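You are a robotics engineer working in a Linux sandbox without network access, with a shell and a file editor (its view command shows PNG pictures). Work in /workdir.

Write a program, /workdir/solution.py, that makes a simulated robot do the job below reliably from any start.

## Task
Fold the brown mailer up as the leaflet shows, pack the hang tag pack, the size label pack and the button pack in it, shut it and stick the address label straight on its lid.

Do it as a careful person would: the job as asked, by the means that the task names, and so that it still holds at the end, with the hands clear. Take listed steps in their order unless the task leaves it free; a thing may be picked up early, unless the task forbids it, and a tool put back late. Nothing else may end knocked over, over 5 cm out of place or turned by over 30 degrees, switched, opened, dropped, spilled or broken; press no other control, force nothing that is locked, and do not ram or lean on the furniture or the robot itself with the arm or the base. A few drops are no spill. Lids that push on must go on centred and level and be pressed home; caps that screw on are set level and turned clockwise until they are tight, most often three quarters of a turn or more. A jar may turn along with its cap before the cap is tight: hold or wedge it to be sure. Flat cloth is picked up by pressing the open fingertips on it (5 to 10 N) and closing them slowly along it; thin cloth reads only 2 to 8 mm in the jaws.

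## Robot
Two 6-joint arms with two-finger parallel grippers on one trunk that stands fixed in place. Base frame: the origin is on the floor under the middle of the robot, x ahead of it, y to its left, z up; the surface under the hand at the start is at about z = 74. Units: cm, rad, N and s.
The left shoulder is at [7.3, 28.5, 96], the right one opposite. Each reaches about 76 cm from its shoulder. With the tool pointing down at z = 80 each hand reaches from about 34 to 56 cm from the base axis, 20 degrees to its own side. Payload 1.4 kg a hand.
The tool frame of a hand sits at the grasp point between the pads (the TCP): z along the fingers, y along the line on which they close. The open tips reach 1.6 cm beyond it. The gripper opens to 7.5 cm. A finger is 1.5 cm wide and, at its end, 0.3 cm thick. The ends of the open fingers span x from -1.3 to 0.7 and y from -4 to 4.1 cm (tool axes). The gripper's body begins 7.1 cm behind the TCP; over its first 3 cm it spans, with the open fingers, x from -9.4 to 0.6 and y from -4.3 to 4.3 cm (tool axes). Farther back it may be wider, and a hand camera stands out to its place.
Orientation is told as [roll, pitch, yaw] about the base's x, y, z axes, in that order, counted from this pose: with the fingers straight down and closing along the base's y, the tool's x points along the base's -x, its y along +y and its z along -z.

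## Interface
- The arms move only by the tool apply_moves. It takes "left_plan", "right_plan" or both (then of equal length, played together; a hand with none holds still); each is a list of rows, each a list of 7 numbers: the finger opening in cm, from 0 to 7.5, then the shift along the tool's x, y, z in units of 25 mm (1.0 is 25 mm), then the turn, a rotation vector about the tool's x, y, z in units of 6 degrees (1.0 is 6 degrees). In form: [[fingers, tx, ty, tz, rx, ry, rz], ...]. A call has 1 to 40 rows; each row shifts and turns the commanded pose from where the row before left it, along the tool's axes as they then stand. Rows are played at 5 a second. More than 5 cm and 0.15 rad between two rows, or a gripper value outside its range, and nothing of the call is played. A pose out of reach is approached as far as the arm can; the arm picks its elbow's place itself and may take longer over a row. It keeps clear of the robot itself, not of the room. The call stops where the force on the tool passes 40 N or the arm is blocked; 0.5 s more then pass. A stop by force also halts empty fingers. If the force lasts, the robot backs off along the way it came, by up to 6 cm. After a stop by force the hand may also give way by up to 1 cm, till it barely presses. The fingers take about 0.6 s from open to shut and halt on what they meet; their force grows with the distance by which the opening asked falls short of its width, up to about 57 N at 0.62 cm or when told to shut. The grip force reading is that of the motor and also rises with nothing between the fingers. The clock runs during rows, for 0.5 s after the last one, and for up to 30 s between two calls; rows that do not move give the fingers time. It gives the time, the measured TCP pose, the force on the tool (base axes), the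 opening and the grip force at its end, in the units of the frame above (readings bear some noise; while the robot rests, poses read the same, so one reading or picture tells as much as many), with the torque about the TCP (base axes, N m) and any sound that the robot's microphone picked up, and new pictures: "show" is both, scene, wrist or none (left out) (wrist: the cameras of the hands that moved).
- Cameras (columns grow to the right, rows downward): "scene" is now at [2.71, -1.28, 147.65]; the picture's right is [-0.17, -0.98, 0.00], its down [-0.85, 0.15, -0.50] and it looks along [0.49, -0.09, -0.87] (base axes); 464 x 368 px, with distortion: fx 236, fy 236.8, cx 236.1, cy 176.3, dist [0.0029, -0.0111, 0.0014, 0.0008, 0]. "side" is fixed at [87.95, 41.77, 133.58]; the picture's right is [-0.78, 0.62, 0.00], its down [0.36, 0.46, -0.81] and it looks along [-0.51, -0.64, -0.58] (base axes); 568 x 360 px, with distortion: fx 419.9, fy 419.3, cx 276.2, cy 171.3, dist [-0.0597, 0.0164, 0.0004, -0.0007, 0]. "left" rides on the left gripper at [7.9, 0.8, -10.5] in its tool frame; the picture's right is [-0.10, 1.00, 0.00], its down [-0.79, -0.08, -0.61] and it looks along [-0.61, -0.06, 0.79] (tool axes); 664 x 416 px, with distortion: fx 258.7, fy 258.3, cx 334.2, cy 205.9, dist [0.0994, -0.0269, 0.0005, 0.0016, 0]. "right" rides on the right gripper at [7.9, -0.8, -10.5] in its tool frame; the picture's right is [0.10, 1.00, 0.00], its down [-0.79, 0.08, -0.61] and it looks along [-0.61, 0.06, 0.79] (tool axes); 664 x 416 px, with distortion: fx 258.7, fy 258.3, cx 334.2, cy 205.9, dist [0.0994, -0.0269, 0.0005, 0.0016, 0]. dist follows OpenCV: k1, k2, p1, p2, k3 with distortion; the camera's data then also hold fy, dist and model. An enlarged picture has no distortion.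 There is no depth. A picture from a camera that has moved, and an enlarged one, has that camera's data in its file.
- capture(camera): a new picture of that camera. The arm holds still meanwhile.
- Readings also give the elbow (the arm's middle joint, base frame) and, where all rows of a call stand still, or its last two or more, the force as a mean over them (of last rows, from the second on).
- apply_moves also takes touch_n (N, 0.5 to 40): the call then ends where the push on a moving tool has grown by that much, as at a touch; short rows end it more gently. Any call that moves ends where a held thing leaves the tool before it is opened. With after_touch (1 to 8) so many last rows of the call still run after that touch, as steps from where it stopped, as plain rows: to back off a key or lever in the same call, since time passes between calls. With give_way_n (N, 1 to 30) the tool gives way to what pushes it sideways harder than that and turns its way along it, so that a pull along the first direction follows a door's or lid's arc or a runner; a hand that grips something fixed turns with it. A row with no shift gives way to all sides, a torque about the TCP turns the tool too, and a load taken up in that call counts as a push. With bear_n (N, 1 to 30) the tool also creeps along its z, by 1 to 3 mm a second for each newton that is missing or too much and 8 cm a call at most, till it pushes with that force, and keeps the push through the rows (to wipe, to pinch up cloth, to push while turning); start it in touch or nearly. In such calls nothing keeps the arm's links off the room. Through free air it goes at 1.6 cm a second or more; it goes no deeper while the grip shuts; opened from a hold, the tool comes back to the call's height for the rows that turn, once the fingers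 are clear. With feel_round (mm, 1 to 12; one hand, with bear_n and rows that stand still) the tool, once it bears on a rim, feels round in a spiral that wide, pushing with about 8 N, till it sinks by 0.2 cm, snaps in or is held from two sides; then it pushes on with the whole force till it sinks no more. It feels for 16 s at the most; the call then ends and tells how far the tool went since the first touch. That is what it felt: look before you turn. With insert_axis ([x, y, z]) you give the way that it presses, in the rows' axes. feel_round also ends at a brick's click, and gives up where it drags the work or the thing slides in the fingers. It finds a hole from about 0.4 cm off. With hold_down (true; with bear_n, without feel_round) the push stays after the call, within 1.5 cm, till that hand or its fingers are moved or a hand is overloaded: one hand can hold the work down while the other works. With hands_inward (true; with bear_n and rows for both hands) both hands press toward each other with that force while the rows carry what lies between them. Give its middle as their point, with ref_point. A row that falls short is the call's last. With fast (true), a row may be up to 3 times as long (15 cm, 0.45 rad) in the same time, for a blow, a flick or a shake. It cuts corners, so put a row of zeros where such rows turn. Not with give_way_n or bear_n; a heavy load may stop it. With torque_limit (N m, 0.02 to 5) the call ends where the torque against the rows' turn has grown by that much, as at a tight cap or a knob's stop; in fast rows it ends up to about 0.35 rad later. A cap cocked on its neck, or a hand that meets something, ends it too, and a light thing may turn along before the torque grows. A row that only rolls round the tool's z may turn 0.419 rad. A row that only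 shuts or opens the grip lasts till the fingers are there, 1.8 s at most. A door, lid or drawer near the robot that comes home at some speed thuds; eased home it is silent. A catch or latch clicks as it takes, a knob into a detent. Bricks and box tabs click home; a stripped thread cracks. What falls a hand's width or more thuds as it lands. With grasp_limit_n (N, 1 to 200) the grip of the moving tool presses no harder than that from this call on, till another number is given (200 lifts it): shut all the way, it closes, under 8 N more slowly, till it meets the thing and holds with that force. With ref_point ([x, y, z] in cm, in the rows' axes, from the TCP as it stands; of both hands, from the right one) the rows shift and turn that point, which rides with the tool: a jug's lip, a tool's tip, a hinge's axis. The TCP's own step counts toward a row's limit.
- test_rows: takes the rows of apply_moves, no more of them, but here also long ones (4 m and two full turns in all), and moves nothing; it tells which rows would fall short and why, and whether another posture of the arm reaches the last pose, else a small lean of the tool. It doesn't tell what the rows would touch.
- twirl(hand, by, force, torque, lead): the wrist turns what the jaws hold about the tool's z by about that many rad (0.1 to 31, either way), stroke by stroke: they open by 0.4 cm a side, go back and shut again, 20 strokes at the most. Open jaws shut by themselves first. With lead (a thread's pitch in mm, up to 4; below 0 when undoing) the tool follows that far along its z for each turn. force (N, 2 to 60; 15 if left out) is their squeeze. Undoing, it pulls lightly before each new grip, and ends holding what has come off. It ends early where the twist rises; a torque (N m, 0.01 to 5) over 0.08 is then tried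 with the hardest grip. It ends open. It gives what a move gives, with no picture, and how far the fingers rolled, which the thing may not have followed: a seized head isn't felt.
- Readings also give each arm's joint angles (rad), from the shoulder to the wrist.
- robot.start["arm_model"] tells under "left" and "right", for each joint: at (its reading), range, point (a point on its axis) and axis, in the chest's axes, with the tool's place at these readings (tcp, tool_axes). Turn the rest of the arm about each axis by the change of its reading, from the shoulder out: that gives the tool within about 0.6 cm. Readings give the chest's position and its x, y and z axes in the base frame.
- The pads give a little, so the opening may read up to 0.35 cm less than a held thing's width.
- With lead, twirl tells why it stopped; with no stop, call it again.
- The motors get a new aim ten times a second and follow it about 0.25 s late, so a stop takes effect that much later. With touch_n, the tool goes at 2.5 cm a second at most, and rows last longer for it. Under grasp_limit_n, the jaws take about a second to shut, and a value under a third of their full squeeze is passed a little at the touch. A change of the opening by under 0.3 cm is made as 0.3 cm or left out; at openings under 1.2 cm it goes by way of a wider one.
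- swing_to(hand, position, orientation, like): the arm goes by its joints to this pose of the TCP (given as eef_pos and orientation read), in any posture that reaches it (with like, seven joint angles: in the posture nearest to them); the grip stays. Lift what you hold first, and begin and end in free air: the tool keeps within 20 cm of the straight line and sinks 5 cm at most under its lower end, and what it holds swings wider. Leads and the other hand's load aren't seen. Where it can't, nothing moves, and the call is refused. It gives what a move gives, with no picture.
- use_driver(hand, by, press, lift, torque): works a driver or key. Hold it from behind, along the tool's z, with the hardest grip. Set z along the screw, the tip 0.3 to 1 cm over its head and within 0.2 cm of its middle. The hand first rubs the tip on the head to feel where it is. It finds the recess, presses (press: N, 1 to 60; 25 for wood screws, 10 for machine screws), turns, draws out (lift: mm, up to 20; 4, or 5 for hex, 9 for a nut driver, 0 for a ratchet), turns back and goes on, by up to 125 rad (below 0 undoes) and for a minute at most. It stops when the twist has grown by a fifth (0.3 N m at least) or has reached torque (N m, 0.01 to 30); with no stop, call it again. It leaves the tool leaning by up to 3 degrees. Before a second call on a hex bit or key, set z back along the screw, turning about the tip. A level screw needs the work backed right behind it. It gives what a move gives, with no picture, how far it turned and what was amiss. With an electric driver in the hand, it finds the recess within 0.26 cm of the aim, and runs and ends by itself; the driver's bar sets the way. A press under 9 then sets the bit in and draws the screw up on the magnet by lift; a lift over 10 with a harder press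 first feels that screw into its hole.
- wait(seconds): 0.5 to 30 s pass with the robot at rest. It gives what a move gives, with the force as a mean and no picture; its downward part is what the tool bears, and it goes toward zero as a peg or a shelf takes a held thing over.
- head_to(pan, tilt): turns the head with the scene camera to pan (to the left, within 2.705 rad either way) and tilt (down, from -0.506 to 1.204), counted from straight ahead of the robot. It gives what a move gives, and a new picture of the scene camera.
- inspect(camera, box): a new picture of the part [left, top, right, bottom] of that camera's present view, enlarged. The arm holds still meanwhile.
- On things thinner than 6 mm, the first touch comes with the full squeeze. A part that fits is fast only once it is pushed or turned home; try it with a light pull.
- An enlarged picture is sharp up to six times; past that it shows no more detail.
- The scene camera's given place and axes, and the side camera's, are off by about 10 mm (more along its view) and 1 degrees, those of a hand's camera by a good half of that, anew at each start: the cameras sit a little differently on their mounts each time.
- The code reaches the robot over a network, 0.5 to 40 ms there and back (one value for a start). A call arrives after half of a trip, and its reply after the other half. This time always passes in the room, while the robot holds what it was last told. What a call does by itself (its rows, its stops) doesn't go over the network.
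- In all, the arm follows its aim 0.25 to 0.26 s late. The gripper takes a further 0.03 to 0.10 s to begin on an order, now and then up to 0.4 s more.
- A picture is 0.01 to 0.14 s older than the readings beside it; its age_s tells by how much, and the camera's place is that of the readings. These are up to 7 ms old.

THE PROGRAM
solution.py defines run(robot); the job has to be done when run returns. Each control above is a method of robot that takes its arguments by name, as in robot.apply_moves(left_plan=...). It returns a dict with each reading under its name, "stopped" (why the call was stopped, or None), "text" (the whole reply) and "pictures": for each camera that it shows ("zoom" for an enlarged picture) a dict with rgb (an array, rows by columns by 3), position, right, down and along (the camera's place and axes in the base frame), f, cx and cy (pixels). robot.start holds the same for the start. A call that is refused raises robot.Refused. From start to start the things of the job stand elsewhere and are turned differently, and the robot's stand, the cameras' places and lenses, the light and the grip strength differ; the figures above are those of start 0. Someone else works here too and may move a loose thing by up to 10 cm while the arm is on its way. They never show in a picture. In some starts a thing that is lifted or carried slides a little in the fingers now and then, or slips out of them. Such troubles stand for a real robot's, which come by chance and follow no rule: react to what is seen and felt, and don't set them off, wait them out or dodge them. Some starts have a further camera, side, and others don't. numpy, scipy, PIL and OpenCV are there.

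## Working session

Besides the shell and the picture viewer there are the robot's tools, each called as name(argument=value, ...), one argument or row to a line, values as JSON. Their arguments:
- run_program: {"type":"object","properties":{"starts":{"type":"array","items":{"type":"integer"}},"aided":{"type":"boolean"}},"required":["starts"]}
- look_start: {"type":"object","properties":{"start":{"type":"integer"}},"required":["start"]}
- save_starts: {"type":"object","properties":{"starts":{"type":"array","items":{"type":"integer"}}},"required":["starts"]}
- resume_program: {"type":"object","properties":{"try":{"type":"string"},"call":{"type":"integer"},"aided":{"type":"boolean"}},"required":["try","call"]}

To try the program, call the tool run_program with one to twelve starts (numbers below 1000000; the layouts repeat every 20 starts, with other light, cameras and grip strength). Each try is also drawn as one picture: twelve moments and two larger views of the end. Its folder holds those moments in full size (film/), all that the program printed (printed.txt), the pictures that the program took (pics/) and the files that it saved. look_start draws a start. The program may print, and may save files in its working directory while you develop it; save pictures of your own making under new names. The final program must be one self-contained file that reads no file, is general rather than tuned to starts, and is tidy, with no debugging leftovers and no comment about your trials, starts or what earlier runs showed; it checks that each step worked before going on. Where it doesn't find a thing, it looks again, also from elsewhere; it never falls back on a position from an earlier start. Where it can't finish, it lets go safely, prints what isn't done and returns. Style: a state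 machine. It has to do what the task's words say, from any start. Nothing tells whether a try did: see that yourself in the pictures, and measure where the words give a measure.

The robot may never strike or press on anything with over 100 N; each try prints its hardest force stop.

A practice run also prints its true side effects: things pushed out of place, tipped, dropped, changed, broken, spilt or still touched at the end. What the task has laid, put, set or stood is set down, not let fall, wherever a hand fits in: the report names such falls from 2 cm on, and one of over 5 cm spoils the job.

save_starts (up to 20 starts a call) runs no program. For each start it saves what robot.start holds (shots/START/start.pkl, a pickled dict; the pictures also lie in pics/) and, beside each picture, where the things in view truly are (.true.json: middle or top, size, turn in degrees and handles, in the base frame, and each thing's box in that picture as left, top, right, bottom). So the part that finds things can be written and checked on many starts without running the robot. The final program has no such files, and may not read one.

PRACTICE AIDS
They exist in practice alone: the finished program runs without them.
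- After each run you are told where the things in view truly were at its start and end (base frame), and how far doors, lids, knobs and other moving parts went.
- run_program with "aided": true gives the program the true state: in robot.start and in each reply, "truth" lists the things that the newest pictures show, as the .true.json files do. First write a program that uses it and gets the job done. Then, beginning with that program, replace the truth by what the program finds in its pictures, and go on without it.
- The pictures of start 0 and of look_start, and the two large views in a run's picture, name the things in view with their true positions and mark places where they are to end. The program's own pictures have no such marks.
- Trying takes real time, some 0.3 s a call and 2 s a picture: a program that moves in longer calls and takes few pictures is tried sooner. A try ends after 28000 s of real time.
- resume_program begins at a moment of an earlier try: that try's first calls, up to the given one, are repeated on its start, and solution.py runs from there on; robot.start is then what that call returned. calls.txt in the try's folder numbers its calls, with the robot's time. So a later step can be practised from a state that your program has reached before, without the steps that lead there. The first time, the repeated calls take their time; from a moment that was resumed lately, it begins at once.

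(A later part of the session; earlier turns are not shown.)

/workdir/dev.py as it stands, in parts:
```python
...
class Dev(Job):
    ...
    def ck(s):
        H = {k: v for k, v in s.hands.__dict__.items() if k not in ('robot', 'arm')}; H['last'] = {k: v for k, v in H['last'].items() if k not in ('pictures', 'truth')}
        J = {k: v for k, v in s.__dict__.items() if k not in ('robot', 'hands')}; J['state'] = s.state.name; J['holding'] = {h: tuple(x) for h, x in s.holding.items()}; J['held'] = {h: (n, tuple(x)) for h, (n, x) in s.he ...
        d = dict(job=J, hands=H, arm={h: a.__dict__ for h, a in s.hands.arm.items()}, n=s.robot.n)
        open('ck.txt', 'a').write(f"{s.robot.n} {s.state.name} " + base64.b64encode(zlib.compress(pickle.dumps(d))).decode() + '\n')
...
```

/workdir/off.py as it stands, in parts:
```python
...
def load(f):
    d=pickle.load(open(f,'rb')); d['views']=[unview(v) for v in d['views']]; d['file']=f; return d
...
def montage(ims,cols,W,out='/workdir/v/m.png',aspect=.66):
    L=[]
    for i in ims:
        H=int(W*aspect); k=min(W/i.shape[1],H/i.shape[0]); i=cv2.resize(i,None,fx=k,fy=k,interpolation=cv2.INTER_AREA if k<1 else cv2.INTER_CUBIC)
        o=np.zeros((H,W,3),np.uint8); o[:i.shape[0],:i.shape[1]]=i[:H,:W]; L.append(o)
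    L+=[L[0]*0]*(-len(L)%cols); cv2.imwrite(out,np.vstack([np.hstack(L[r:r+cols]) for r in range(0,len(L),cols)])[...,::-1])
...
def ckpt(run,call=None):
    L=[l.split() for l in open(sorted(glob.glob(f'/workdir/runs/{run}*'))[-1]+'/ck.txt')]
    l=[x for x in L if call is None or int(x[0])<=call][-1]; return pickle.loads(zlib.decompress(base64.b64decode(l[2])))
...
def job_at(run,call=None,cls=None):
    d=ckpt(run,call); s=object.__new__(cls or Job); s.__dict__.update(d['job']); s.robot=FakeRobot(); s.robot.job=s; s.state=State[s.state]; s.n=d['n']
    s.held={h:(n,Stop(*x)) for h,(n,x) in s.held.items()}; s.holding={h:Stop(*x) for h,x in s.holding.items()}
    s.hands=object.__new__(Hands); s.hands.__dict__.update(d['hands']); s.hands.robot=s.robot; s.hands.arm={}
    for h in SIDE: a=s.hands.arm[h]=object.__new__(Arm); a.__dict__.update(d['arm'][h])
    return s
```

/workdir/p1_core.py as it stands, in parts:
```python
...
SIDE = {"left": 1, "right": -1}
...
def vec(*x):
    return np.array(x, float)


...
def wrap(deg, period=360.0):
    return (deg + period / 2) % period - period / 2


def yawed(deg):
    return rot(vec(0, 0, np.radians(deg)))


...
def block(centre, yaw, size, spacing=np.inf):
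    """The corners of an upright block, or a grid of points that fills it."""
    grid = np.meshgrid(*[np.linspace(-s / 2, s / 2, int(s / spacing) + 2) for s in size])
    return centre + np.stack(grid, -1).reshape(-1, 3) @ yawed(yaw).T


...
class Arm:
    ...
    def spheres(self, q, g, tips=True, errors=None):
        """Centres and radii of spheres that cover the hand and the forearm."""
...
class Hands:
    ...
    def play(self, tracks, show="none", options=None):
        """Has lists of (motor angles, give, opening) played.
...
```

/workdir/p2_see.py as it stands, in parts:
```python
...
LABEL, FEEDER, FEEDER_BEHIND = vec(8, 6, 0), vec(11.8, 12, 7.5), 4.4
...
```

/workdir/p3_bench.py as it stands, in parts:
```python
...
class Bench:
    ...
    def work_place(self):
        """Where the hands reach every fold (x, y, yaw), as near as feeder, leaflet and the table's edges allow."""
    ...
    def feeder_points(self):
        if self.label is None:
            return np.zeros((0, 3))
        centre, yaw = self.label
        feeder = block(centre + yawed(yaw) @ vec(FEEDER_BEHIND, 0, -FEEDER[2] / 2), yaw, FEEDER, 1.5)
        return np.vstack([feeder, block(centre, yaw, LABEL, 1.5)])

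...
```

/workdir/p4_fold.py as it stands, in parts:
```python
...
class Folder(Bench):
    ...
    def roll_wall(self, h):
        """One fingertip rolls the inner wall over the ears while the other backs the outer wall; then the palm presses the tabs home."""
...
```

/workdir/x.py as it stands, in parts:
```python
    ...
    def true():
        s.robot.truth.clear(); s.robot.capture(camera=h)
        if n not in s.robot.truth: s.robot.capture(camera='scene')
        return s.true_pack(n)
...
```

```bash
cd /workdir && cat > t.py <<'E'
from off import *
last=None
for f in sorted(glob.glob('runs/128_start143/d*.pkl')):
    d=pickle.load(open(f,'rb')); t=d['truth'].get('address label'); fe=d['truth'].get('label feeder')
    k=(t and (t['centre'],t['yaw'],t['tilt']), fe and (fe['centre'],fe['yaw']))
    if k!=last: print(f[-16:],d.get('state'),k)
    last=k
E
python3 t.py | head -30; grep -n "" runs/128_start143/log.txt | sed -n 55,103p | cut -c1-130 | grep -v LOOK
```

```text
3/d0106_look.pkl PLACE (([43.8, 24.6, 81.5], -97.0, 0), ([48.1, 24.0, 77.7], -97.0))
3/d0171_look.pkl BACK_EARS (([43.8, 24.6, 81.5], -97.0, 0), None)
3/d0394_look.pkl OUTER_WALLS (([43.8, 24.6, 81.5], -97.0, 1), None)
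3/d0463_look.pkl SIDE_WALLS (([43.9, 24.5, 81.5], -97.0, 1), None)
3/d0487_look.pkl SIDE_WALLS (([45.2, 22.5, 81.5], -85.0, 1), None)
3/d0507_look.pkl SIDE_WALLS (([43.2, 21.1, 76.7], 6.0, 65), None)
55:   SOUND 431 heard: click, click
56:   seat right True calls 8 8/7 8/5 8/6 20/20 26/25 30/31 29/30 29/29
58:- 441 pinch_wall right
60:- 451 roll_wall left
61:   STOP 454 stopped in row 5 (left hand): the force on the tool passed its limit at 40 N (the readings are from after the stop)
62:PRINT While locking the side walls: stopped in row 5 (left hand): the force on the tool passed its limit at 40 N (the readings 
63:- 454 recover
65:- 463 roll_wall left
66:   STOP 466 stopped in row 5 (left hand): the force on the tool passed its limit at 40 N (the readings are from after the stop)
67:PRINT While locking the side walls: stopped in row 5 (left hand): the force on the tool passed its limit at 40 N (the readings 
68:- 466 recover
70:- 475 roll_wall left
71:   STOP 478 stopped in row 6 (left hand): the force on the tool passed its limit at 40 N (the readings are from after the stop)
72:PRINT While locking the side walls: stopped in row 6 (left hand): the force on the tool passed its limit at 40 N (the readings 
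73:- 478 recover
75:- 487 roll_wall left
76:   STOP 492 stopped in row 8 (left hand): the held thing left the tool; the commanded pose is now the measured one
77:   STOP 494 stopped in row 4 (left hand): the held thing left the tool; the commanded pose is now the measured one
78:   SOUND 500 heard: click, click
79:   seat left True calls 5 8/7 8/7 8/8 20/19 26/26
82:   packs htp [ 38. -40.] 158 slp [ 50. -28.] 139 bp [ 22. -32.] 59
83:- 526 pack hang tag pack 175.80265648172707 10 0
84:- 526 take_pack hang tag pack 175.80265648172707 10
86:   packs slp [ 50. -28.] 139 bp [ 22. -32.] 59
87:- 555 pack size label pack 138.59807891176354 0 1
88:- 555 take_pack size label pack 138.59807891176354 0
90:   packs bp [ 22. -32.] 59
91:- 582 pack button pack 239.1531000593486 -12 2
92:- 582 take_pack button pack 239.1531000593486 -12
94:- 603 crease_wings
96:- 623 flatten_wings
98:- 641 flatten_wings
100:- 659 crease_tuck
102:- 677 shut_lid
```

```bash
cd /workdir && sed -n 445,492p runs/128_start143/calls.txt | cut -c1-150; grep -n "LOOK 44\|LOOK 45\|LOOK 46\|LOOK 47\|LOOK 48" runs/128_start143/log.txt | cut -c1-220; grep -n "FEEDER\b\|^LABEL\|FEEDER_BEHIND" p2_see.py
```

```text
445 678.2 s apply_moves
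446 679.1 s apply_moves
447 681.1 s apply_moves
448 681.8 s swing_to
449 682.9 s head_to
450 682.9 s inspect
451 683.7 s apply_moves
452 686.6 s apply_moves
453 687.4 s swing_to
454 688.9 s apply_moves
455 689.6 s apply_moves
456 690.7 s apply_moves
457 691.9 s apply_moves
458 694.5 s apply_moves
459 695.2 s swing_to
460 696.1 s apply_moves
461 697.2 s head_to
462 697.2 s inspect
463 698.0 s apply_moves
464 704.5 s apply_moves
465 705.2 s swing_to
466 706.6 s apply_moves
467 707.3 s apply_moves
468 708.5 s apply_moves
469 709.6 s apply_moves
470 712.2 s apply_moves
471 712.9 s swing_to
472 713.9 s apply_moves
473 714.9 s head_to
474 715.0 s inspect
475 715.7 s apply_moves
476 722.2 s apply_moves
477 722.9 s swing_to
478 724.9 s apply_moves
479 725.6 s apply_moves
480 726.8 s apply_moves
481 727.9 s apply_moves
482 730.5 s apply_moves
483 731.2 s swing_to
484 732.1 s apply_moves
485 733.2 s head_to
486 733.2 s inspect
487 734.0 s apply_moves
488 740.8 s apply_moves
489 741.6 s swing_to
490 743.3 s apply_moves
491 745.9 s apply_moves
492 748.8 s apply_moves
59:  LOOK 451 t=684 [38.3 -3.7] -3  | pred back=87 | front=88 back=88 lfe=84 lbe=81 lo=34 li=36 rfe=90 rbe=90 ro=90 rt=80 ri=101 | share 0.77
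64:  LOOK 463 t=698 [38.5 -3.6] -4  | pred base=0 lid=-2 tuck=-1 lfe=83 | front=88 back=88 lfe=84 lbe=82 lo=33 li=37 lw=-2 rfe=90 rbe=90 ro=90 rt=80 ri=101 | share 0.77
69:  LOOK 475 t=716 [38.6 -3.5] -4  | pred base=0 lid=-2 tuck=-1 lfe=82 | front=88 back=88 lfe=84 lbe=81 lo=33 li=37 lw=-2 rfe=90 rbe=90 ro=90 rt=79 ri=101 | share 0.75
74:  LOOK 487 t=734 [38.7 -3.6] -4  | pred base=0 lid=-2 tuck=-1 lfe=83 | front=88 back=88 lfe=84 lbe=82 lo=33 li=36 lw=-2 rfe=90 rbe=90 ro=90 rt=79 ri=101 | share 0.76
261:LABEL, FEEDER, FEEDER_BEHIND = vec(8, 6, 0), vec(11.8, 12, 7.5), 4.4
262:LABEL_GRIP = 2.8                         # from the label's middle to where the fingertips hold it
362:    grid = level_grid(np.arange(22, 85, 0.5), np.arange(-5, 50, 0.5), TABLE + FEEDER[2])
```

```bash
cd /workdir && cat > t.py <<'E'
from off import *
ims=[]
for n in (451,463,487,507):
    f=min(glob.glob('runs/128_start143/d*_look.pkl'),key=lambda f:abs(int(f[-13:-9])-n)); d=load(f); ims+= [v.rgb for v in d['views'][:2]]
montage(ims,2,600)
E
python3 t.py
```

```text
(no output)
```

View /workdir/v/m.png

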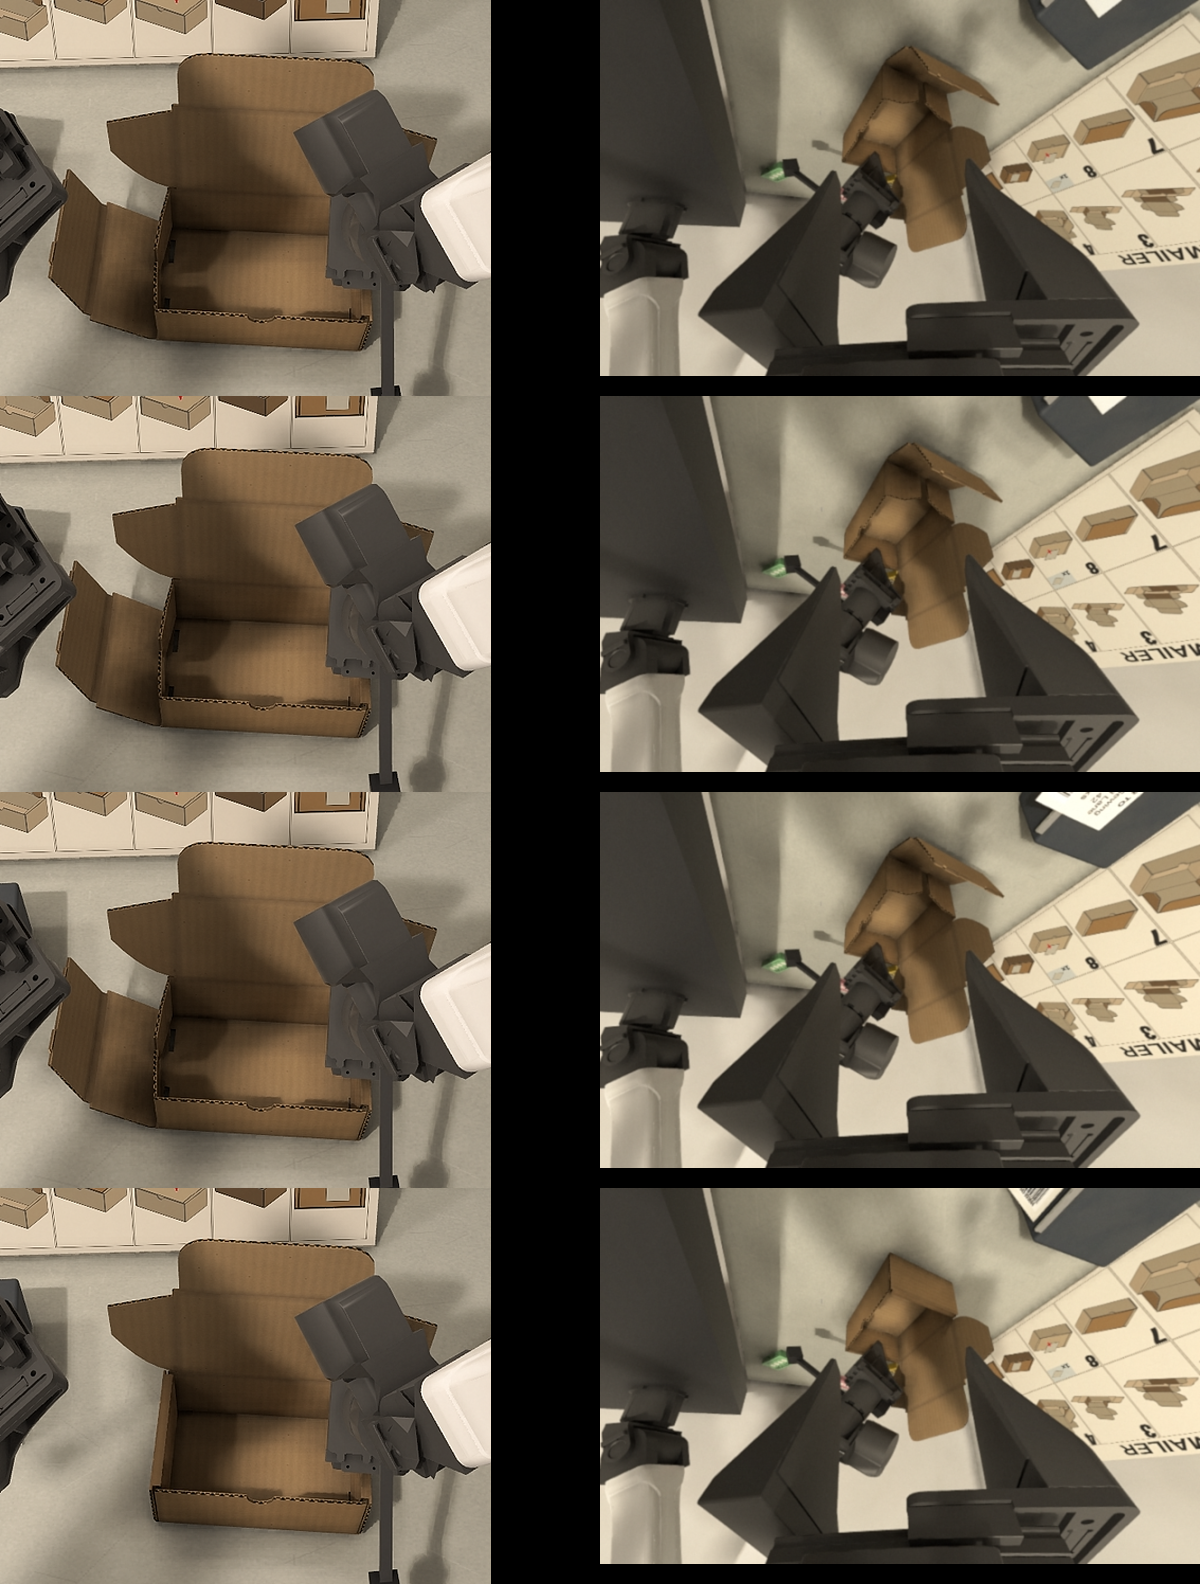

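```bash
cd /workdir && ls shots | tr '\n' ' '; cat > clr.py <<'E'
from off import *
import sys
def labels():
    out={}
    for n in range(20):
        for f in glob.glob(f'shots/{n}/pics/*.true.json')+glob.glob(f'shots/{n}/*.true.json'):
            T=json.load(open(f)); T=T if isinstance(T,list) else T.get('things',T)
            for t in T:
                if t['name']=='address label': out[n]=(vec(*t['centre']),wrap(t['yaw']+90))
    return out
L=labels()
if __name__=='__main__':
    for n,(c,y) in sorted(L.items()):
        P=block(c+yawed(y)@vec(FEEDER_BEHIND,0,-3.75),y,FEEDER); P=P[P[:,2]>80]; k=P[np.argsort(P[:,0]*.4+P[:,1])[:2]]
        print(n,c[:2],y,'corners',k[:,:2].round(1).tolist())
E
python3 clr.py
```

```text
0 1 10 11 12 13 14 15 16 17 18 19 2 3 4 5 6 7 8 9 0 [55.2 16. ] 24.0 corners [[56.3, 9.9], [51.4, 20.9]]
1 [49.5 27.3] -17.0 corners [[46.3, 22.0], [57.6, 18.6]]
2 [46.4 27.2] -19.0 corners [[43.0, 22.0], [54.2, 18.2]]
3 [43.8 24.6] -7.0 corners [[41.6, 18.8], [53.3, 17.4]]
4 [52.1 21.1] -6.0 corners [[50.0, 15.3], [61.7, 14.1]]
5 [46.8 27.4] 23.0 corners [[47.8, 21.3], [58.6, 25.9]]
6 [51.5 26. ] -10.0 corners [[49.0, 20.4], [60.6, 18.3]]
7 [60.1 31.6] -26.0 corners [[66.7, 21.7], [56.1, 26.9]]
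8 [51.5 24.6] -6.0 corners [[49.4, 18.8], [61.1, 17.6]]
9 [50.1 25.4] 34.0 corners [[52.2, 19.6], [45.5, 29.5]]
10 [56.8 24.7] 27.0 corners [[58.2, 18.7], [52.7, 29.4]]
11 [58.3 26.5] 0.0 corners [[56.8, 20.5], [68.6, 20.5]]
12 [50.5 25.9] 36.0 corners [[52.8, 20.2], [45.8, 29.9]]
13 [50.3 24.2] 30.0 corners [[52.0, 18.3], [46.0, 28.6]]
14 [54.2 25.5] 37.0 corners [[56.6, 19.8], [49.4, 29.4]]
15 [52.9 27.6] 24.0 corners [[54.0, 21.5], [49.1, 32.5]]
16 [54.8 28.9] 16.0 corners [[55.0, 22.7], [66.4, 26.0]]
17 [49.9 25.8] 15.0 corners [[50.0, 19.6], [61.4, 22.7]]
18 [50.9 26.5] -1.0 corners [[49.3, 20.5], [61.1, 20.3]]
19 [49. 27.] -3.0 corners [[47.2, 21.1], [59.0, 20.5]]
```

```bash
cd /workdir && cat > clr2.py <<'E'
from clr import *
import copy
# record all postures of each step of a finished run, then test them against each layout's feeder
run=sys.argv[1]
C=[(int(l.split()[0]),l.split()[1]) for l in open(f'runs/{run}/ck.txt')]
def record(call,step):
    s=job_at(run,call); rec=[]; play=s.hands.play
    def spy(tracks,*a,**k):
        who=sys._getframe(1).f_code.co_name
        if who!='swing':
            for h,t in tracks.items(): rec.extend((h,q,g) for q,_,g in t[1:])
        return play(tracks,*a,**k)
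    s.hands.play=spy; c,y=s.centre.copy(),s.yaw; wp=s.work_place(); step(s)
    out={}
    for h in SIDE:
        S=[s.hands.arm[h].spheres(q,g) for hh,q,g in rec if hh==h]
        if S: out[h]=((np.vstack([a for a,_ in S])-c)@yawed(y),np.hstack([b for _,b in S]))
    return out,c,y,wp,s
log=open(f'runs/{run}/log.txt').read().split('\n')
steps=[]
for l in log:
    m=re.match(r'- (\d+) (crease_inner_wall|fold_back_ear|fold_front_ear|crease_outer_wall|hold_back_up|roll_wall|crease_wings|flatten_wings|crease_tuck|shut_lid|set_front)( \w+)?$',l)
    if m and (m[2],m[3]) not in [x[1:] for x in steps]: steps.append((int(m[1]),m[2],m[3]))
for n,f,a in steps:
    out,c,y,wp,s=record(n,lambda s:getattr(s,f)(*([a.strip()] if a else [])))
    row=[]
    if 'left' in out:
        P,r=out['left']; W=P@yawed(y).T+c
        for k,lab in sorted(L.items()):
            s.label=lab; row.append((cKDTree(s.feeder_points()).query(W)[0]-r).min())
    low=[(k,round(float(v),1)) for k,v in enumerate(row) if v<2]
    right=out.get('right'); 
    print(n,f,a,c[:2].round(1),round(y),'wp',wp[:2].round(1),'feeder',low,'| v min right %.1f'%(right[0][:,1]-right[1]).min() if right else '')
E
python3 clr2.py 128_start144
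```

```text
141 crease_inner_wall  right [35.7 -4.1] -2 wp [36. -4.] feeder [] | v min right -27.9
167 crease_inner_wall  left [35.6 -3.8] -2 wp [36. -4.] feeder [(2, 0.5), (3, -0.4), (5, 1.7)] 
206 fold_back_ear  right [35.6 -4.8] -2 wp [36. -4.] feeder [] | v min right -22.8
256 fold_back_ear  left [35.5 -4.5] -1 wp [36. -4.] feeder [] | v min right -19.4
374 set_front None [38.8 -3.7] 0 wp [37.5 -4. ] feeder [] | v min right -24.8
392 fold_front_ear  right [39.  -3.9] 1 wp [37.5 -4. ] feeder [(3, 1.0), (4, 1.4)] | v min right -28.3
412 fold_front_ear  left [39.  -3.9] 1 wp [37.5 -4. ] feeder [] | v min right -27.6
431 crease_outer_wall  right [39.  -3.8] 1 wp [37.5 -4. ] feeder [] | v min right -36.2
451 crease_outer_wall  left [39.1 -4. ] 1 wp [37.5 -4. ] feeder [(1, 0.5), (2, -0.5), (3, -1.2), (5, -0.5), (6, 0.8), (8, 1.1), (9, 0.2), (12, 0.7), (13, -0.2), (17, 0.2), (18, 0.6), (19, -0.5)] | v min right -24.3
471 hold_back_up None [39.  -3.8] 1 wp [37.5 -4. ] feeder [] | v min right -26.8
492 roll_wall  right [40.2 -4. ] -4 wp [41.  -4.5] feeder [] | v min right -35.5
545 roll_wall  left [40.8 -4.1] -3 wp [41.  -4.5] feeder [(1, 1.6), (2, 0.1), (3, -0.7), (5, 1.2), (19, 2.0)] 
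679 crease_wings None [41.2 -4.2] -4 wp [41.  -4.5] feeder [] | v min right -33.5
699 flatten_wings None [42.  -4.4] -3 wp [41.  -4.5] feeder [] | v min right -32.2
717 crease_tuck None [43.2 -5.4] -4 wp [41.  -4.5] feeder [(0, 1.4), (4, 1.6)] | v min right -21.1
735 shut_lid None [43.2 -5.5] -4 wp [41.  -4.5] feeder [(0, 1.4), (4, 1.6)] | v min right -17.5
```

```bash
cd /workdir && cat >> clr2.py <<'E'
print()
for n,f,a in steps:
    if (f,a) not in (('crease_outer_wall',' left'),('roll_wall',' left'),('crease_inner_wall',' left'),('fold_front_ear',' right'),('crease_tuck',None)): continue
    out,c,y,wp,s=record(n,lambda s:getattr(s,f)(*([a.strip()] if a else [])))
    P,r=out['left']; rr=np.sqrt(np.clip((r+.5)**2-np.clip(P[:,2]-7.5,0,None)**2,0,None)); k=rr>0
    print(f,a,'max v at u:',[(u,round(float((P[:,1]+np.sqrt(np.clip(rr**2-(P[:,0]-u)**2,0,None)))[k&(abs(P[:,0]-u)<rr)].max(initial=0)),1)) for u in range(-6,16,2)])
E
python3 clr2.py 128_start144 | tail -5
```

```text
crease_inner_wall  left max v at u: [(-6, 0.0), (-4, 0.0), (-2, 25.7), (0, 25.9), (2, 26.0), (4, 25.8), (6, 26.0), (8, 25.0), (10, 0.0), (12, 0.0), (14, 0.0)]
fold_front_ear  right max v at u: [(-6, 0.0), (-4, 0.0), (-2, 0.0), (0, 21.6), (2, 21.9), (4, 19.0), (6, 18.7), (8, 21.5), (10, 18.3), (12, 0.0), (14, 0.0)]
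crease_outer_wall  left max v at u: [(-6, 0.0), (-4, 0.0), (-2, 29.1), (0, 28.8), (2, 29.2), (4, 28.2), (6, 29.2), (8, 28.0), (10, 0.0), (12, 0.0), (14, 0.0)]
roll_wall  left max v at u: [(-6, 0.0), (-4, 27.8), (-2, 27.8), (0, 26.1), (2, 26.5), (4, 0.0), (6, 0.0), (8, 0.0), (10, 0.0), (12, 0.0), (14, 0.0)]
crease_tuck None max v at u: [(-6, 0.0), (-4, 0.0), (-2, 16.6), (0, 19.6), (2, 16.4), (4, 16.3), (6, 0.0), (8, 0.0), (10, 0.0), (12, 0.0), (14, 0.0)]
```

```bash
cd /workdir && cat > t.py <<'E'
from clr import *
s=job_at('128_start143',451); print(s.centre,s.yaw,s.label,s.work_place()); tree=cKDTree(s.feeder_points()); play=s.hands.play
def spy(tracks,*a,**k):
    who=sys._getframe(1).f_code.co_name
    for h,t in tracks.items():
        o=[]
        for q,_,g in t[1:]:
            c,r=s.hands.arm[h].spheres(q,g); d=tree.query(c)[0]-r; o.append(f'{d.min():.1f}#{d.argmin()}(g{g:.1f})')
        if who!='swing': print(who,h,*o[:12])
    return play(tracks,*a,**k)
s.hands.play=spy
s.seat_tabs=lambda h:True
s.roll_wall('left')
E
python3 t.py | head -4
```

```text
[38.3 -3.7 74. ] -3.498944030715465 (array([42.91, 25.73, 81.6 ]), np.float64(-6.918182075195649)) [39.21 -3.44  0.  ]
move left 1.3#10(g5.0) 0.3#10(g5.0) -0.1#12(g5.0) -0.5#11(g5.0) -0.9#14(g5.0) -0.1#13(g5.0)
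move left 0.6#13(g5.0) 1.8#13(g5.0) 2.8#15(g5.0) 3.2#15(g5.0) 4.1#15(g5.0) 3.0#16(g6.5) 3.1#16(g6.5) 3.6#16(g6.8) 4.6#16(g6.0) 5.2#16(g6.0)
move left 6.2#16(g5.1) 6.8#16(g5.1) 8.1#16(g4.2) 9.5#15(g3.3) 10.3#15(g2.5) 10.8#15(g2.5) 11.1#0(g1.5) 11.3#0(g1.5)
```

```bash
cd /workdir && sed -n '/crease_tuck/,/take_label/p' runs/128_start154/log.txt | cut -c1-150 | grep -v "^PRINT"; sed -n '/crease_tuck/,/take_label/p' runs/128_start155/log.txt | cut -c1-150| grep -v "^PRINT"; sed -n '/take_label/,$p' runs/128_start150/log.txt | cut -c1-150| grep -v "^PRINT"; sed -n '/shut_lid/,/take_label/p' runs/128_start145/log.txt | cut -c1-150| grep -v "^PRINT"; sed -n '/raise_front/,/crease_outer/p' runs/128_start149/log.txt | cut -c1-130| grep -v "^PRINT"
```

```text
- 641 crease_tuck
  LOOK 659 t=962 [40.9 -5.8] -2  | pred lid=1 tuck=33 | front=89 back=91 tuck=34 lfe=90 lbe=90 lo=90 lt=80 li=98 lw=91 rfe=90 rbe=90 ro=90 rt=78 ri=10
- 659 shut_lid
   STOP 685 stopped in row 4 (left hand): the arm was blocked (arm near the other arm); the commanded pose is now the measured one
- 685 recover
  LOOK 693 t=1004 [40.7 -6. ] -4  | pred base=0 lid=91 tuck=88 lw=92 | front=89 back=93 lid=84 tuck=86 lfe=90 lbe=90 lo=90 lt=80 li=98 lw=91 rfe=90 rb
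   packs
- 697 shut_lid
   STOP 706 stopped in row 4 (left hand): the arm was blocked (arm near the other arm); the commanded pose is now the measured one
- 706 recover
  LOOK 714 t=1039 [40.7 -6.1] -4  | pred base=0 lid=91 tuck=88 lw=104 | front=89 back=93 lid=87 tuck=118 lfe=90 lbe=90 lo=90 lt=80 li=98 lw=91 rfe=90 
   packs
- 718 shut_lid
  LOOK 734 t=1073 [40.7 -6.2] -4  | pred lid=91 tuck=88 | front=89 back=93 lid=87 tuck=86 lfe=90 lbe=90 lo=90 lt=80 li=98 lw=91 rfe=90 rbe=90 ro=90 rt
   label (array([53.05, 25.24, 81.71]), np.float64(37.1611316562744)) (array([53.21, 25.46, 81.5 ]), np.float64(37.57079162074368))
- 740 take_label
- 668 crease_tuck
  LOOK 686 t=1007 [41.2 -3.7] 0  | pred lid=-1 tuck=33 | front=89 back=92 lid=-2 tuck=33 lfe=90 lbe=90 lo=90 lt=79 li=101 lw=95 rfe=90 rbe=90 ro=90 rt
- 686 shut_lid
  LOOK 719 t=1049 [41.3 -3.9] 0  | pred lid=91 tuck=88 | front=89 back=92 lid=84 tuck=86 lfe=90 lbe=90 lo=90 lt=79 li=100 lw=95 rfe=90 rbe=90 ro=90 rt
- 719 shut_lid
  LOOK 735 t=1077 [41.3 -4. ] 0  | pred lid=91 tuck=88 | front=89 back=92 lid=84 tuck=85 lfe=90 lbe=90 lo=90 lt=79 li=100 lw=95 rfe=90 rbe=90 ro=90 rt
- 735 raise_lid
   STOP 744 stopped in row 10 (left hand): the arm was blocked (arm near the other arm); the commanded pose is now the measured one
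- 744 recover
   SHORT 745 play<swing<travel<free_hands left hand row 1 (row 1: the arm would meet the other arm; short by 1.8 cm and 0.087 rad) of 3
   SHORT 746 play<swing<travel<free_hands left hand row 1 (row 1: the arm would meet the other arm; short by 4.0 cm and 0.087 rad) of 1
   SHORT 750 play<move right hand row 1 (row 1: the arm would meet the other arm; short by 2.1 cm and 0.0 rad) of 3
   SHORT 751 play<move right hand row 1 (row 1: the arm would meet the other arm; short by 4.0 cm and 0.0 rad) of 2
   SHORT 752 play<move right hand row 1 (row 1: the arm would meet the other arm; short by 3.0 cm and 0.0 rad) of 2
  LOOK 760 t=1112 [41.7 -4.1] 3  | pred base=0 lid=2 tuck=85 lw=95 | front=89 back=92 lid=90 tuck=119 lfe=90 lbe=90 lo=90 lt=79 li=100 lw=95 rfe=90 rb
   packs
   label (array([52.35, 26.64, 81.59]), np.float64(23.22091116476733)) (array([52.63, 26.74, 81.5 ]), np.float64(23.27297527386702))
- 766 take_label
- 777 take_label
- 783 stick_label
   hang [ 0.16 -0.24] true (array([3.13, 0.11, 0.02]), np.float64(-0.268216043981198))
   STOP 796 stopped in row 5 (left hand): the arm was blocked (arm near the other arm); the commanded pose is now the measured one
- 796 recover
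   SHORT 797 play<swing<travel<free_hands left hand row 2 (row 2: the arm would meet the other arm; short by 1.3 cm and 0.0 rad) of 11
   SHORT 798 play<swing<travel<free_hands left hand row 1 (row 1: the arm would meet the other arm; short by 3.6 cm and 0.122 rad) of 8
  LOOK 810 t=1175 [42.4 -4.5] -4  | pred base=0 lid=89 tuck=85 lw=95 | front=89 back=93 lid=89 tuck=86 lfe=90 lbe=90 lo=90 lt=78 li=101 lw=93 rfe=90 r
   packs
  LOOK 822 t=1192 [42.4 -4.6] -4  | pred  | front=89 back=93 lid=89 tuck=85 lfe=90 lbe=90 lo=90 lt=78 li=101 lw=93 rfe=90 rbe=90 ro=90 rt=75 ri=104 rw
- 822 rub_label
  LOOK 833 t=1211 [42.4 -4.6] -4  | pred lid=89 | front=89 back=93 lid=85 tuck=86 lfe=90 lbe=90 lo=90 lt=78 li=101 lw=93 rfe=90 rbe=90 ro=90 rt=75 ri=
- 833 rub_label
  LOOK 844 t=1231 [42.4 -4.6] -4  | pred lid=85 | front=89 back=93 lid=89 tuck=86 lfe=90 lbe=90 lo=90 lt=78 li=101 lw=93 rfe=90 rbe=90 ro=90 rt=75 ri=
label in box frame [ 0.55 -2.17  6.4 ] 0.0 3
END DONE 844 1231.4
- 709 shut_lid
  LOOK 742 t=1074 [43.2 -2.2] -5  | pred lid=91 tuck=88 | front=89 back=93 lid=85 tuck=85 lfe=90 lbe=90 lo=90 lt=86 li=94 lw=94 rfe=90 rbe=90 ro=90 rt
- 742 shut_lid
   STOP 748 stopped in row 4 (right hand): the force on the tool passed its limit at 40 N (the readings are from after the stop); the commanded pose i
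- 748 recover
  LOOK 762 t=1101 [43.2 -2.6] -5  | pred base=0 lid=85 tuck=85 lw=94 | front=89 back=93 lid=89 tuck=85 lfe=90 lbe=90 lo=90 lt=85 li=94 lw=94 rfe=90 rb
   packs
   label (array([47.52, 28.  , 81.65]), np.float64(23.190854807003408)) (array([47.75, 28.13, 81.5 ]), np.float64(22.832497259549115))
- 768 take_label
- 324 raise_front
  LOOK 337 t=486 [36.5 -3.7] 0  | pred front=10 | front=12 lbe=83 li=37 rbe=83 ri=37 | share 0.95
- 337 raise_front
  LOOK 350 t=506 [36.9 -3.7] 1  | pred front=24 | front=25 lbe=83 li=37 rbe=83 ri=37 | share 0.96
- 350 raise_front
   STOP 354 stopped in row 6 (right hand): the force on the tool passed its limit at 40 N (the readings are from after the stop); 
- 354 recover
  LOOK 363 t=523 [37.7 -3.6] 1  | pred base=0 front=25 back=-1 lid=0 | front=26 lbe=83 li=37 rbe=83 ri=37 | share 0.95
   packs htp [ 50. -31.] 155 slp [ 29. -34.] -5 bp [ 52. -23.] 136
- 373 raise_front
  LOOK 388 t=563 [37.5 -3.6] 0  | pred front=76 | front=64 lbe=83 li=36 rbe=83 ri=37 | share 0.94
- 388 set_front
   STOP 396 stopped in row 4 (left hand): the force on the tool passed its limit at 40 N (the readings are from after the stop); t
- 396 recover
  LOOK 410 t=592 [42.  -3.2] 8  | pred base=0 front=64 back=-1 lid=-0 | front=77 tuck=2 lfe=-4 lbe=83 li=36 rfe=-4 rbe=83 ri=37 | 
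   packs htp [ 50. -31.] 155 slp [ 29. -34.] -5 bp [ 52. -23.] 138
- 426 shift_pack button pack
- 426 take_pack button pack 138.0563078690113 0
   packs htp [ 50. -31.] 155 slp [ 29. -34.] -5 bp [ 55. -24.] 90
- 445 slide_blank
  LOOK 461 t=665 [37.5 -3.2] -1  | pred  | front=76 lfe=-4 lbe=83 li=36 rfe=-4 rbe=83 ri=37 | share 0.93
- 461 set_front
  LOOK 479 t=696 [37.6 -3.3] -1  | pred front=84 | front=83 lfe=-10 lbe=83 li=36 rfe=-10 rbe=83 ri=36 | share 0.95
- 479 fold_front_ear right
  LOOK 499 t=732 [37.6 -3.3] -1  | pred rfe=86 | front=82 lfe=-10 lbe=83 li=36 rfe=84 rbe=83 ri=36 | share 0.95
- 499 fold_front_ear left
  LOOK 518 t=768 [37.6 -3.2] -0  | pred lfe=86 | front=81 lfe=85 lbe=82 li=36 rfe=84 rbe=83 ri=36 | share 0.96
- 518 crease_outer_wall right
```

```bash
cd /workdir && cat > t.py <<'E'
from off import *
for s in (143,144,145,146,148,149,150,152,154,155,157):
    o=[]
    for f in sorted(glob.glob(f'runs/128_start{s}/d*_look.pkl')):
        d=pickle.load(open(f,'rb'))
        if d['state'] in('LID','LABEL','RUB') and d['folds']['lid']>0 and d['folds']['tuck']>60:
            T=d['truth']; g=lambda n:T.get('brown mailer '+n,{}).get('now','-')
            c=ckpt(f'128_start{s}',d['n']+6)['job']['folds']
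            o.append(f"{d['n']}{d['state'][:2]} T {g('back wall')},{g('lid')},{g('tuck flap')} own {c['back']:.0f},{c['lid']:.0f},{c['tuck']:.0f}")
    print(s,' | '.join(o[:6]))
E
python3 t.py; cat p2b_track.py
```

```text
143 710LI T -,-,- own 91,92,84 | 732LA T -,-,- own 92,91,84 | 744LA T -,-,- own 92,91,84 | 766LA T -,-,- own 92,91,84 | 778LA T -,-,- own 92,91,84 | 800LA T -,-,- own 92,91,84
144 768LI T -,-,- own 93,89,85 | 805RU T -,-,- own 93,89,85
145 742LI T -,-,- own 93,85,85 | 762LI T -,-,- own 93,89,85 | 799RU T -,-,- own 93,89,85
146 768LI T -,-,- own 92,89,85 | 805RU T -,-,- own 92,89,85
148 753LI T -,-,- own 93,88,86 | 790RU T -,-,- own 93,88,86
149 818LI T -,-,- own 93,86,126 | 834LI T -,-,- own 93,90,85 | 871RU T -,-,- own 93,90,85
150 755LI T -,-,- own 93,85,86 | 771LI T -,-,- own 93,89,85 | 810LA T -,-,- own 93,89,86 | 822LA T -,-,- own 93,89,85 | 833RU T -,-,- own 93,85,86 | 844RU T -,-,- own 93,85,86
152 759LI T -,-,- own 92,90,85 | 796RU T -,-,- own 92,90,85
154 693LI T -,-,- own 93,84,86 | 714LI T -,-,- own 93,87,118 | 734LI T -,-,- own 93,87,86 | 771RU T -,-,- own 93,87,86
155 719LI T -,-,- own 92,84,86 | 735LI T -,-,- own 92,84,85 | 760LI T -,-,- own 92,90,119 | 797RU T -,-,- own 92,90,119
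157 766LI T -,-,- own 93,89,85 | 803RU T -,-,- own 93,84,86 | 814RU T -,-,- own 93,84,86


# ---------------------------------------------------------------- following the mailer as it is folded

NAMES = list(PANELS)
CREASE_RANGE = {"outer": (0, 96), "inner": (0, 180), "back": (0, 100), "lid": (-15, 96), "ear": (-15, 110)}


def lineage(name):
    return [] if name == "base" else [name] + lineage(PANELS[name][0])


def rim_table():
    """Points along every panel's outline: its number, the point, the outward direction and whether the edge is a cut one."""
    rows = []
    for number, (*_, outline) in enumerate(PANELS.values()):
        corners = np.array(outline, np.float32)
        for a, b in zip(corners, np.roll(corners, 1, 0)):
            out = unit(vec(b[1] - a[1], a[0] - b[0]) + 1e-9)
            out *= -cv2.pointPolygonTest(corners, tuple((a + b) / 2 + 0.02 * out), False)
            count = round(np.linalg.norm(b - a) / RIM_STEP)
            rows += [(number, *(a + (b - a) * (k + 0.5) / count), CARD / 2, *out, 0) for k in range(count)]
    rows = np.array(rows)
    return rows[:, 0].astype(int), rows[:, 1:4], rows[:, 4:]


def panel_map():
    """The panels' numbers all over the flat blank, and -1 off it."""
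    numbers = np.full((60 * GRID, 60 * GRID), -1, np.int8)
    for number, (*_, outline) in enumerate(PANELS.values()):
        cv2.fillPoly(numbers, [np.round((np.array(outline) + GRID_ORIGIN) * GRID).astype(np.int32)], number)
    return numbers


RIM_STEP = 0.7
RIM_PANEL, RIM_POINT, RIM_OUT = rim_table()
PANEL_MAP = panel_map()
RIM_CUT = PANEL_MAP[tuple(((RIM_POINT + 0.12 * RIM_OUT)[:, 1::-1] * GRID + GRID_ORIGIN[::-1] * GRID).round().astype(int).T)] < 0
TURNS_WITH = np.array([[crease in lineage(name) for crease in NAMES] for name in NAMES])
CORNER_PANEL = np.concatenate([[k] * len(PANELS[name][3]) for k, name in enumerate(NAMES)])
CORNER_POINT = np.array([(u, v, CARD / 2) for *_, outline in PANELS.values() for u, v in outline])


class Shape:
    """The mailer in the room, given as x, y, yaw and every panel's crease angle."""

    def __init__(self, x):
        frames, B = panel_frames(dict(zip(NAMES, x[3:]))), yawed(x[2])
        self.centre = vec(x[0], x[1], TABLE)
        self.R, self.t = B @ np.array([frames[name][0] for name in NAMES]), np.array([frames[name][1] for name in NAMES]) @ B.T + self.centre
        self.corners = self.placed(CORNER_PANEL, CORNER_POINT)

    def placed(self, panels, points):
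        return np.einsum("nij,nj->ni", self.R[panels], points) + self.t[panels]

    def silhouette(self, view, shrink):
        pixels = np.round(((view.pixels(self.corners) + 0.5) / shrink - 0.5) * 16).astype(np.int32)
        mask = np.zeros((view.size[::-1] // shrink).astype(int), np.uint8)
        for k in range(len(NAMES)):
            cv2.fillPoly(mask, [pixels[CORNER_PANEL == k]], 1, shift=4)
        return mask

    def edges(self, view):
        """The rim points in view: their numbers, places, directions across the edge, lengths, and whether card lies behind."""
        R, points = self.R[RIM_PANEL], self.placed(RIM_PANEL, RIM_POINT)
        out, sight = np.einsum("nij,nj->ni", R, RIM_OUT), points - view.p
        distance = np.linalg.norm(sight, axis=1)
        across = np.cross(sight, np.cross(out, R[..., 2])) / distance[:, None]
        length = np.linalg.norm(across, axis=1)
        across *= (np.copysign(1, (across * out).sum(1)) / (length + 1e-9))[:, None]
        points += across * abs((across * R[..., 2]).sum(1))[:, None] * CARD / 2
        eye, rays = np.einsum("ki,kij->kj", view.p - self.t, self.R)[:, None], (points + 0.25 * across - view.p) @ self.R
        far = (CARD / 2 - eye[..., 2]) / (rays[..., 2] + 1e-9)
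        cells = np.clip((eye[..., :2] + far[..., None] * rays[..., :2] + GRID_ORIGIN) * GRID + 0.5, 0, 60 * GRID - 1).astype(int)
        hit = PANEL_MAP[cells[..., 1], cells[..., 0]] == np.arange(len(NAMES))[:, None]
        behind = (np.where(hit, far, np.inf).min(0) - 1) * distance
        seen = np.flatnonzero(((behind > 0.6) | (RIM_CUT & (behind > -0.2))) & view.shows(points, 4))
        return seen, points[seen], across[seen], length[seen] * RIM_STEP, np.isfinite(behind[seen])

    def motion(self, rim, points, across):
        """How far rim points move across their edges for each cm or degree."""
        pivots = self.placed(np.arange(len(NAMES)), np.array([(*PANELS[name][1], CARD / 2) for name in NAMES]))
        axes = np.einsum("kij,kj->ki", self.R, np.array([(*PANELS[name][2], 0) for name in NAMES]))
        creases = (np.cross(axes, points[:, None] - pivots) * across[:, None]).sum(2) * TURNS_WITH[RIM_PANEL[rim]]
        return np.c_[across[:, :2], np.radians(np.cross(points - self.centre, across)[:, 2]), np.radians(creases)]


class CardView:
    """A view as evidence of card: 1 on it, -1 on the table or the wall, 0 on whatever may cover it."""

    def __init__(self, view):
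        warm, off = view.tint[..., 0], view.tint[..., 1] - 0.44 * view.tint[..., 0]
        usual = np.median(view.light[(abs(view.tint) < 0.06).all(-1) & (view.light > np.median(view.light) - 0.2)])
        card = np.clip((warm - 0.2) / 0.1, -1, 1)
        coloured = np.clip((np.maximum(abs(off), warm - 0.55) - 0.06) / 0.04, 0, 1)
        dark = np.clip((usual - 0.65 - view.light) / 0.2, 0, 1) * (card < 0)
        self.view, self.card = view, (card * (1 - coloured) * (1 - dark)).astype(np.float32)
        columns, rows = (view.size // 4).astype(int)
        self.small = self.card[:4 * rows, :4 * columns].reshape(rows, 4, columns, 4).mean((1, 3))
        self.both = np.dstack([self.card, view.light])

    def steps(self, points, across, inner, offsets):
        """How much the picture looks like an edge of card at these offsets (cm) from rim points."""
        first = self.view.pixels(points)
        per_cm = self.view.pixels(points + across) - first
        pixel = 1.3 * per_cm / (np.linalg.norm(per_cm, axis=1)[:, None] + 1e-9)
        middle = first[:, None] + offsets[:, None] * per_cm[:, None]
        inside, outside = sample(self.both, middle - pixel[:, None]), sample(self.both, middle + pixel[:, None])
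        contrast = abs(inside[..., 1] - outside[..., 1])
        on_card = np.clip(np.minimum(inside[..., 0], outside[..., 0]) + 0.7, 0, 1) * (np.maximum(inside[..., 0], outside[..., 0]) > 0.3)
        return np.where(inner[:, None], on_card * contrast / (contrast + 0.1), (inside[..., 0] - outside[..., 0]) / 2)

    def score(self, shape):
        _, points, across, length, inner = shape.edges(self.view)
        if not len(points):
            return 0.0
        cell = (4 * np.linalg.norm(shape.centre - self.view.p) / self.view.focal[0]) ** 2
        edges = self.steps(points, across, inner, vec(-0.15, 0, 0.15)).max(1)
        return (edges - 0.35) @ length + 0.3 * cell * self.small[shape.silhouette(self.view, 4) > 0].sum()


def shift_mailer(seen, x):
    """Slides and turns the mailer until its silhouette covers the card in one view."""
    view, padded, best = seen.view, np.pad(seen.small - 0.2 * (seen.small != 0), 36), (-np.inf,)
    for turn in range(-44, 45, 4):
        turned = x + turn * (np.arange(len(x)) == 2)
        mask = Shape(turned).silhouette(view, 4).astype(np.float32)
        score = cv2.matchTemplate(padded.astype(np.float32), mask - (cv2.dilate(mask, np.ones((7, 7))) - mask) / 2, cv2.TM_CCORR) / mask.sum()
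        best = max(best, (score.max() - abs(turn) / 2000, turn, *cv2.minMaxLoc(score)[3]))
    z = Shape(x).corners[:, 2].mean()
    moved = view.on_level(view.pixels(vec(x[0], x[1], z)) + 4 * (vec(*best[2:]) - 36), z)[0]
    return np.r_[moved[:2], x[2] + best[1], x[3:]]


def refine_mailer(views, x, spread, reaches):
    """Draws the mailer's edges onto those of the pictures; also gives the share of its silhouette that fits."""
    start, prior, share = x, np.diag(1 / spread ** 2), 0.0
    for reach in reaches:
        shape, offsets, rows = Shape(x), np.linspace(-reach, reach, 17), []
        for seen in views:
            rim, points, across, length, inner = shape.edges(seen.view)
            if len(rim):
                steps = seen.steps(points, across, inner, offsets)
                peaks = np.maximum(0, steps - 0.7 * steps.max(1)[:, None]) * np.exp(-(offsets / reach) ** 2)
                peaks *= abs(offsets - offsets[peaks.argmax(1), None]) < 0.25
                rows.append(np.c_[peaks @ offsets / (peaks.sum(1) + 1e-9), steps.max(1), length, inner, shape.motion(rim, points, across)])
        rows = np.vstack(rows)
        (miss, strength, length, inner), J, step = rows[:, :4].T, rows[:, 4:], 0 * x
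        for _ in range(3):
            weight = length * np.clip(strength - 0.25, 0, 1) / (1 + ((miss - J @ step) / (reach / 3)) ** 2) / 0.15 ** 2
            step = np.linalg.solve(J.T @ (J * weight[:, None]) + prior, J.T @ (weight * miss) + prior @ (start - x))
        x = x + step
        share = np.average((strength > 0.35) & (abs(miss) < 0.25), weights=length * (1 - inner) + 1e-9)
    return x, share


def bent(x, name, angle):
    """The mailer with one crease at another angle; an inner wall shares its angle with the wall's top."""
    x, k = x.copy(), 3 + NAMES.index(name)
    x[k] = angle
    if name.endswith("inner"):
        x[k - 1] = np.interp(angle, [70, 96, 110, 180], [0, 21, 38, 82])
        x[k] -= x[k - 1]
    return x


def track_mailer(views, guesses, changed):
    """The mailer's place and creases in these views, the first one the head's, and the share of its silhouette that fits.

    guesses are likely states, the likeliest first; the changed creases are tried at every angle.
    """
    views = [CardView(view) for view in views]
    changed = [name for name in NAMES[1:] if name in changed and not name.endswith("top")]

    def spread(of_changed, of_others):
        return np.r_[3, 3, 10, [of_changed if name in changed else 0.5 if name.endswith("top") else of_others for name in NAMES]]

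    def score(x):
        shape = Shape(x)
        return sum(seen.score(shape) for seen in views) - 0.03 * np.minimum(abs(x - guesses[0])[3:], 60).sum()

    kept = [refine_mailer(views, shift_mailer(views[0], shift_mailer(views[0], x)), spread(0.5, 0.5), (1.2, 0.7, 0.4))[0] for x in guesses]
    for name in changed * min(2, len(changed)):
        low, high = CREASE_RANGE.get(name.split()[-1], (0, 120))
        peaks = [(score(x), x) for x in kept]
        for x in kept:
            tried = [bent(x, name, angle) for angle in range(low, high + 1, 3)]
            scores = np.r_[-np.inf, [score(x) for x in tried], -np.inf]
            peaks += [(s, x) for s, x, a, b in zip(scores[1:], tried, scores, scores[2:]) if s >= max(a, b)]
        kept, top = [], max(s for s, _ in peaks)
        for s, x in sorted(peaks, key=lambda peak: -peak[0]):
            if len(kept) < 3 and s > top - 25 and all(abs(x - other).max() > 7 for other in kept):
                kept.append(x)
        kept = [refine_mailer(views, x, spread(12, 0.5), (0.6, 0.4))[0] for x in kept]
    return max((refine_mailer(views, x, spread(12, 3), (0.7, 0.5, 0.35, 0.35)) for x in kept), key=lambda fit: score(fit[0]))
```

```bash
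cd /workdir && grep -H "seat " runs/121_start*/log.txt runs/119*/log.txt | sed 's/runs.//; s/.log.txt//' | cut -c1-215; sed -n 488,503p runs/128_start158/calls.txt | tr '\n' ' '
```

```text
121_start131:   seat right True calls 8 8/10 8/6 8/5 20/19 26/26 29/31 28/28
121_start131:   seat left True calls 5 8/8 8/8 8/8 20/19
121_start133:   seat right True calls 20 8/9 8/8 8/7 20/12 26/24 30/30 30/32 28/31 28/30 28/31 28/34 25/32 24/28 25/32 4/8 4/5 4/7 20/25 22/26
121_start133:   seat left True calls 4 8/6 8/7 8/8 20/19
121_start135:   seat right True calls 10 8/10 8/6 8/6 20/20 26/26 29/30 29/30 29/30 29/28
121_start135:   seat left True calls 4 8/8 8/9 8/9 20/21
121_start136:   seat right True calls 20 8/10 8/8 8/8 20/14 26/24 31/30 31/31 30/34 27/32 26/30 26/30 26/31 25/28 27/30 4/17 4/9 4/10 20/25 22/27
121_start136:   seat left True calls 5 8/8 8/8 8/7 20/19
121_start138:   seat right True calls 21 8/8 8/6 8/8 20/19 26/27 28/31 27/30 28/31 27/32 25/30 25/30 25/29 26/30 25/29 4/13 4/9 4/8 20/24 23/27
121_start138:   seat left True calls 4 8/9 8/7 8/9 20/19
121_start139:   seat right True calls 20 8/8 8/7 8/2 20/19 26/25 30/30 29/30 30/32 29/31 28/32 26/31 26/28 27/29 27/29 4/11 4/7 4/8 20/22 24/26
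121_start139:   seat left True calls 4 8/9 8/7 8/8 20/17
121_start142:   seat right True calls 9 8/6 8/6 8/7 20/20 26/25 29/30 29/30 29/30
121_start142:   seat left True calls 6 8/8 8/7 8/8 20/19
119_start132:   seat right True calls 141
119_start132:   seat left True calls 4
488 734.8 s apply_moves 489 735.5 s swing_to 490 737.3 s apply_moves 491 739.7 s apply_moves 492 741.9 s apply_moves 493 743.4 s apply_moves 494 744.5 s apply_moves 495 745.7 s apply_moves 496 746.8 s apply_moves 497 748.1 s apply_moves 498 749.3 s apply_moves 499 750.4 s apply_moves 500 751.4 s apply_moves 501 752.1 s apply_moves 502 753.3 s apply_moves 503 754.4 s apply_moves 
```

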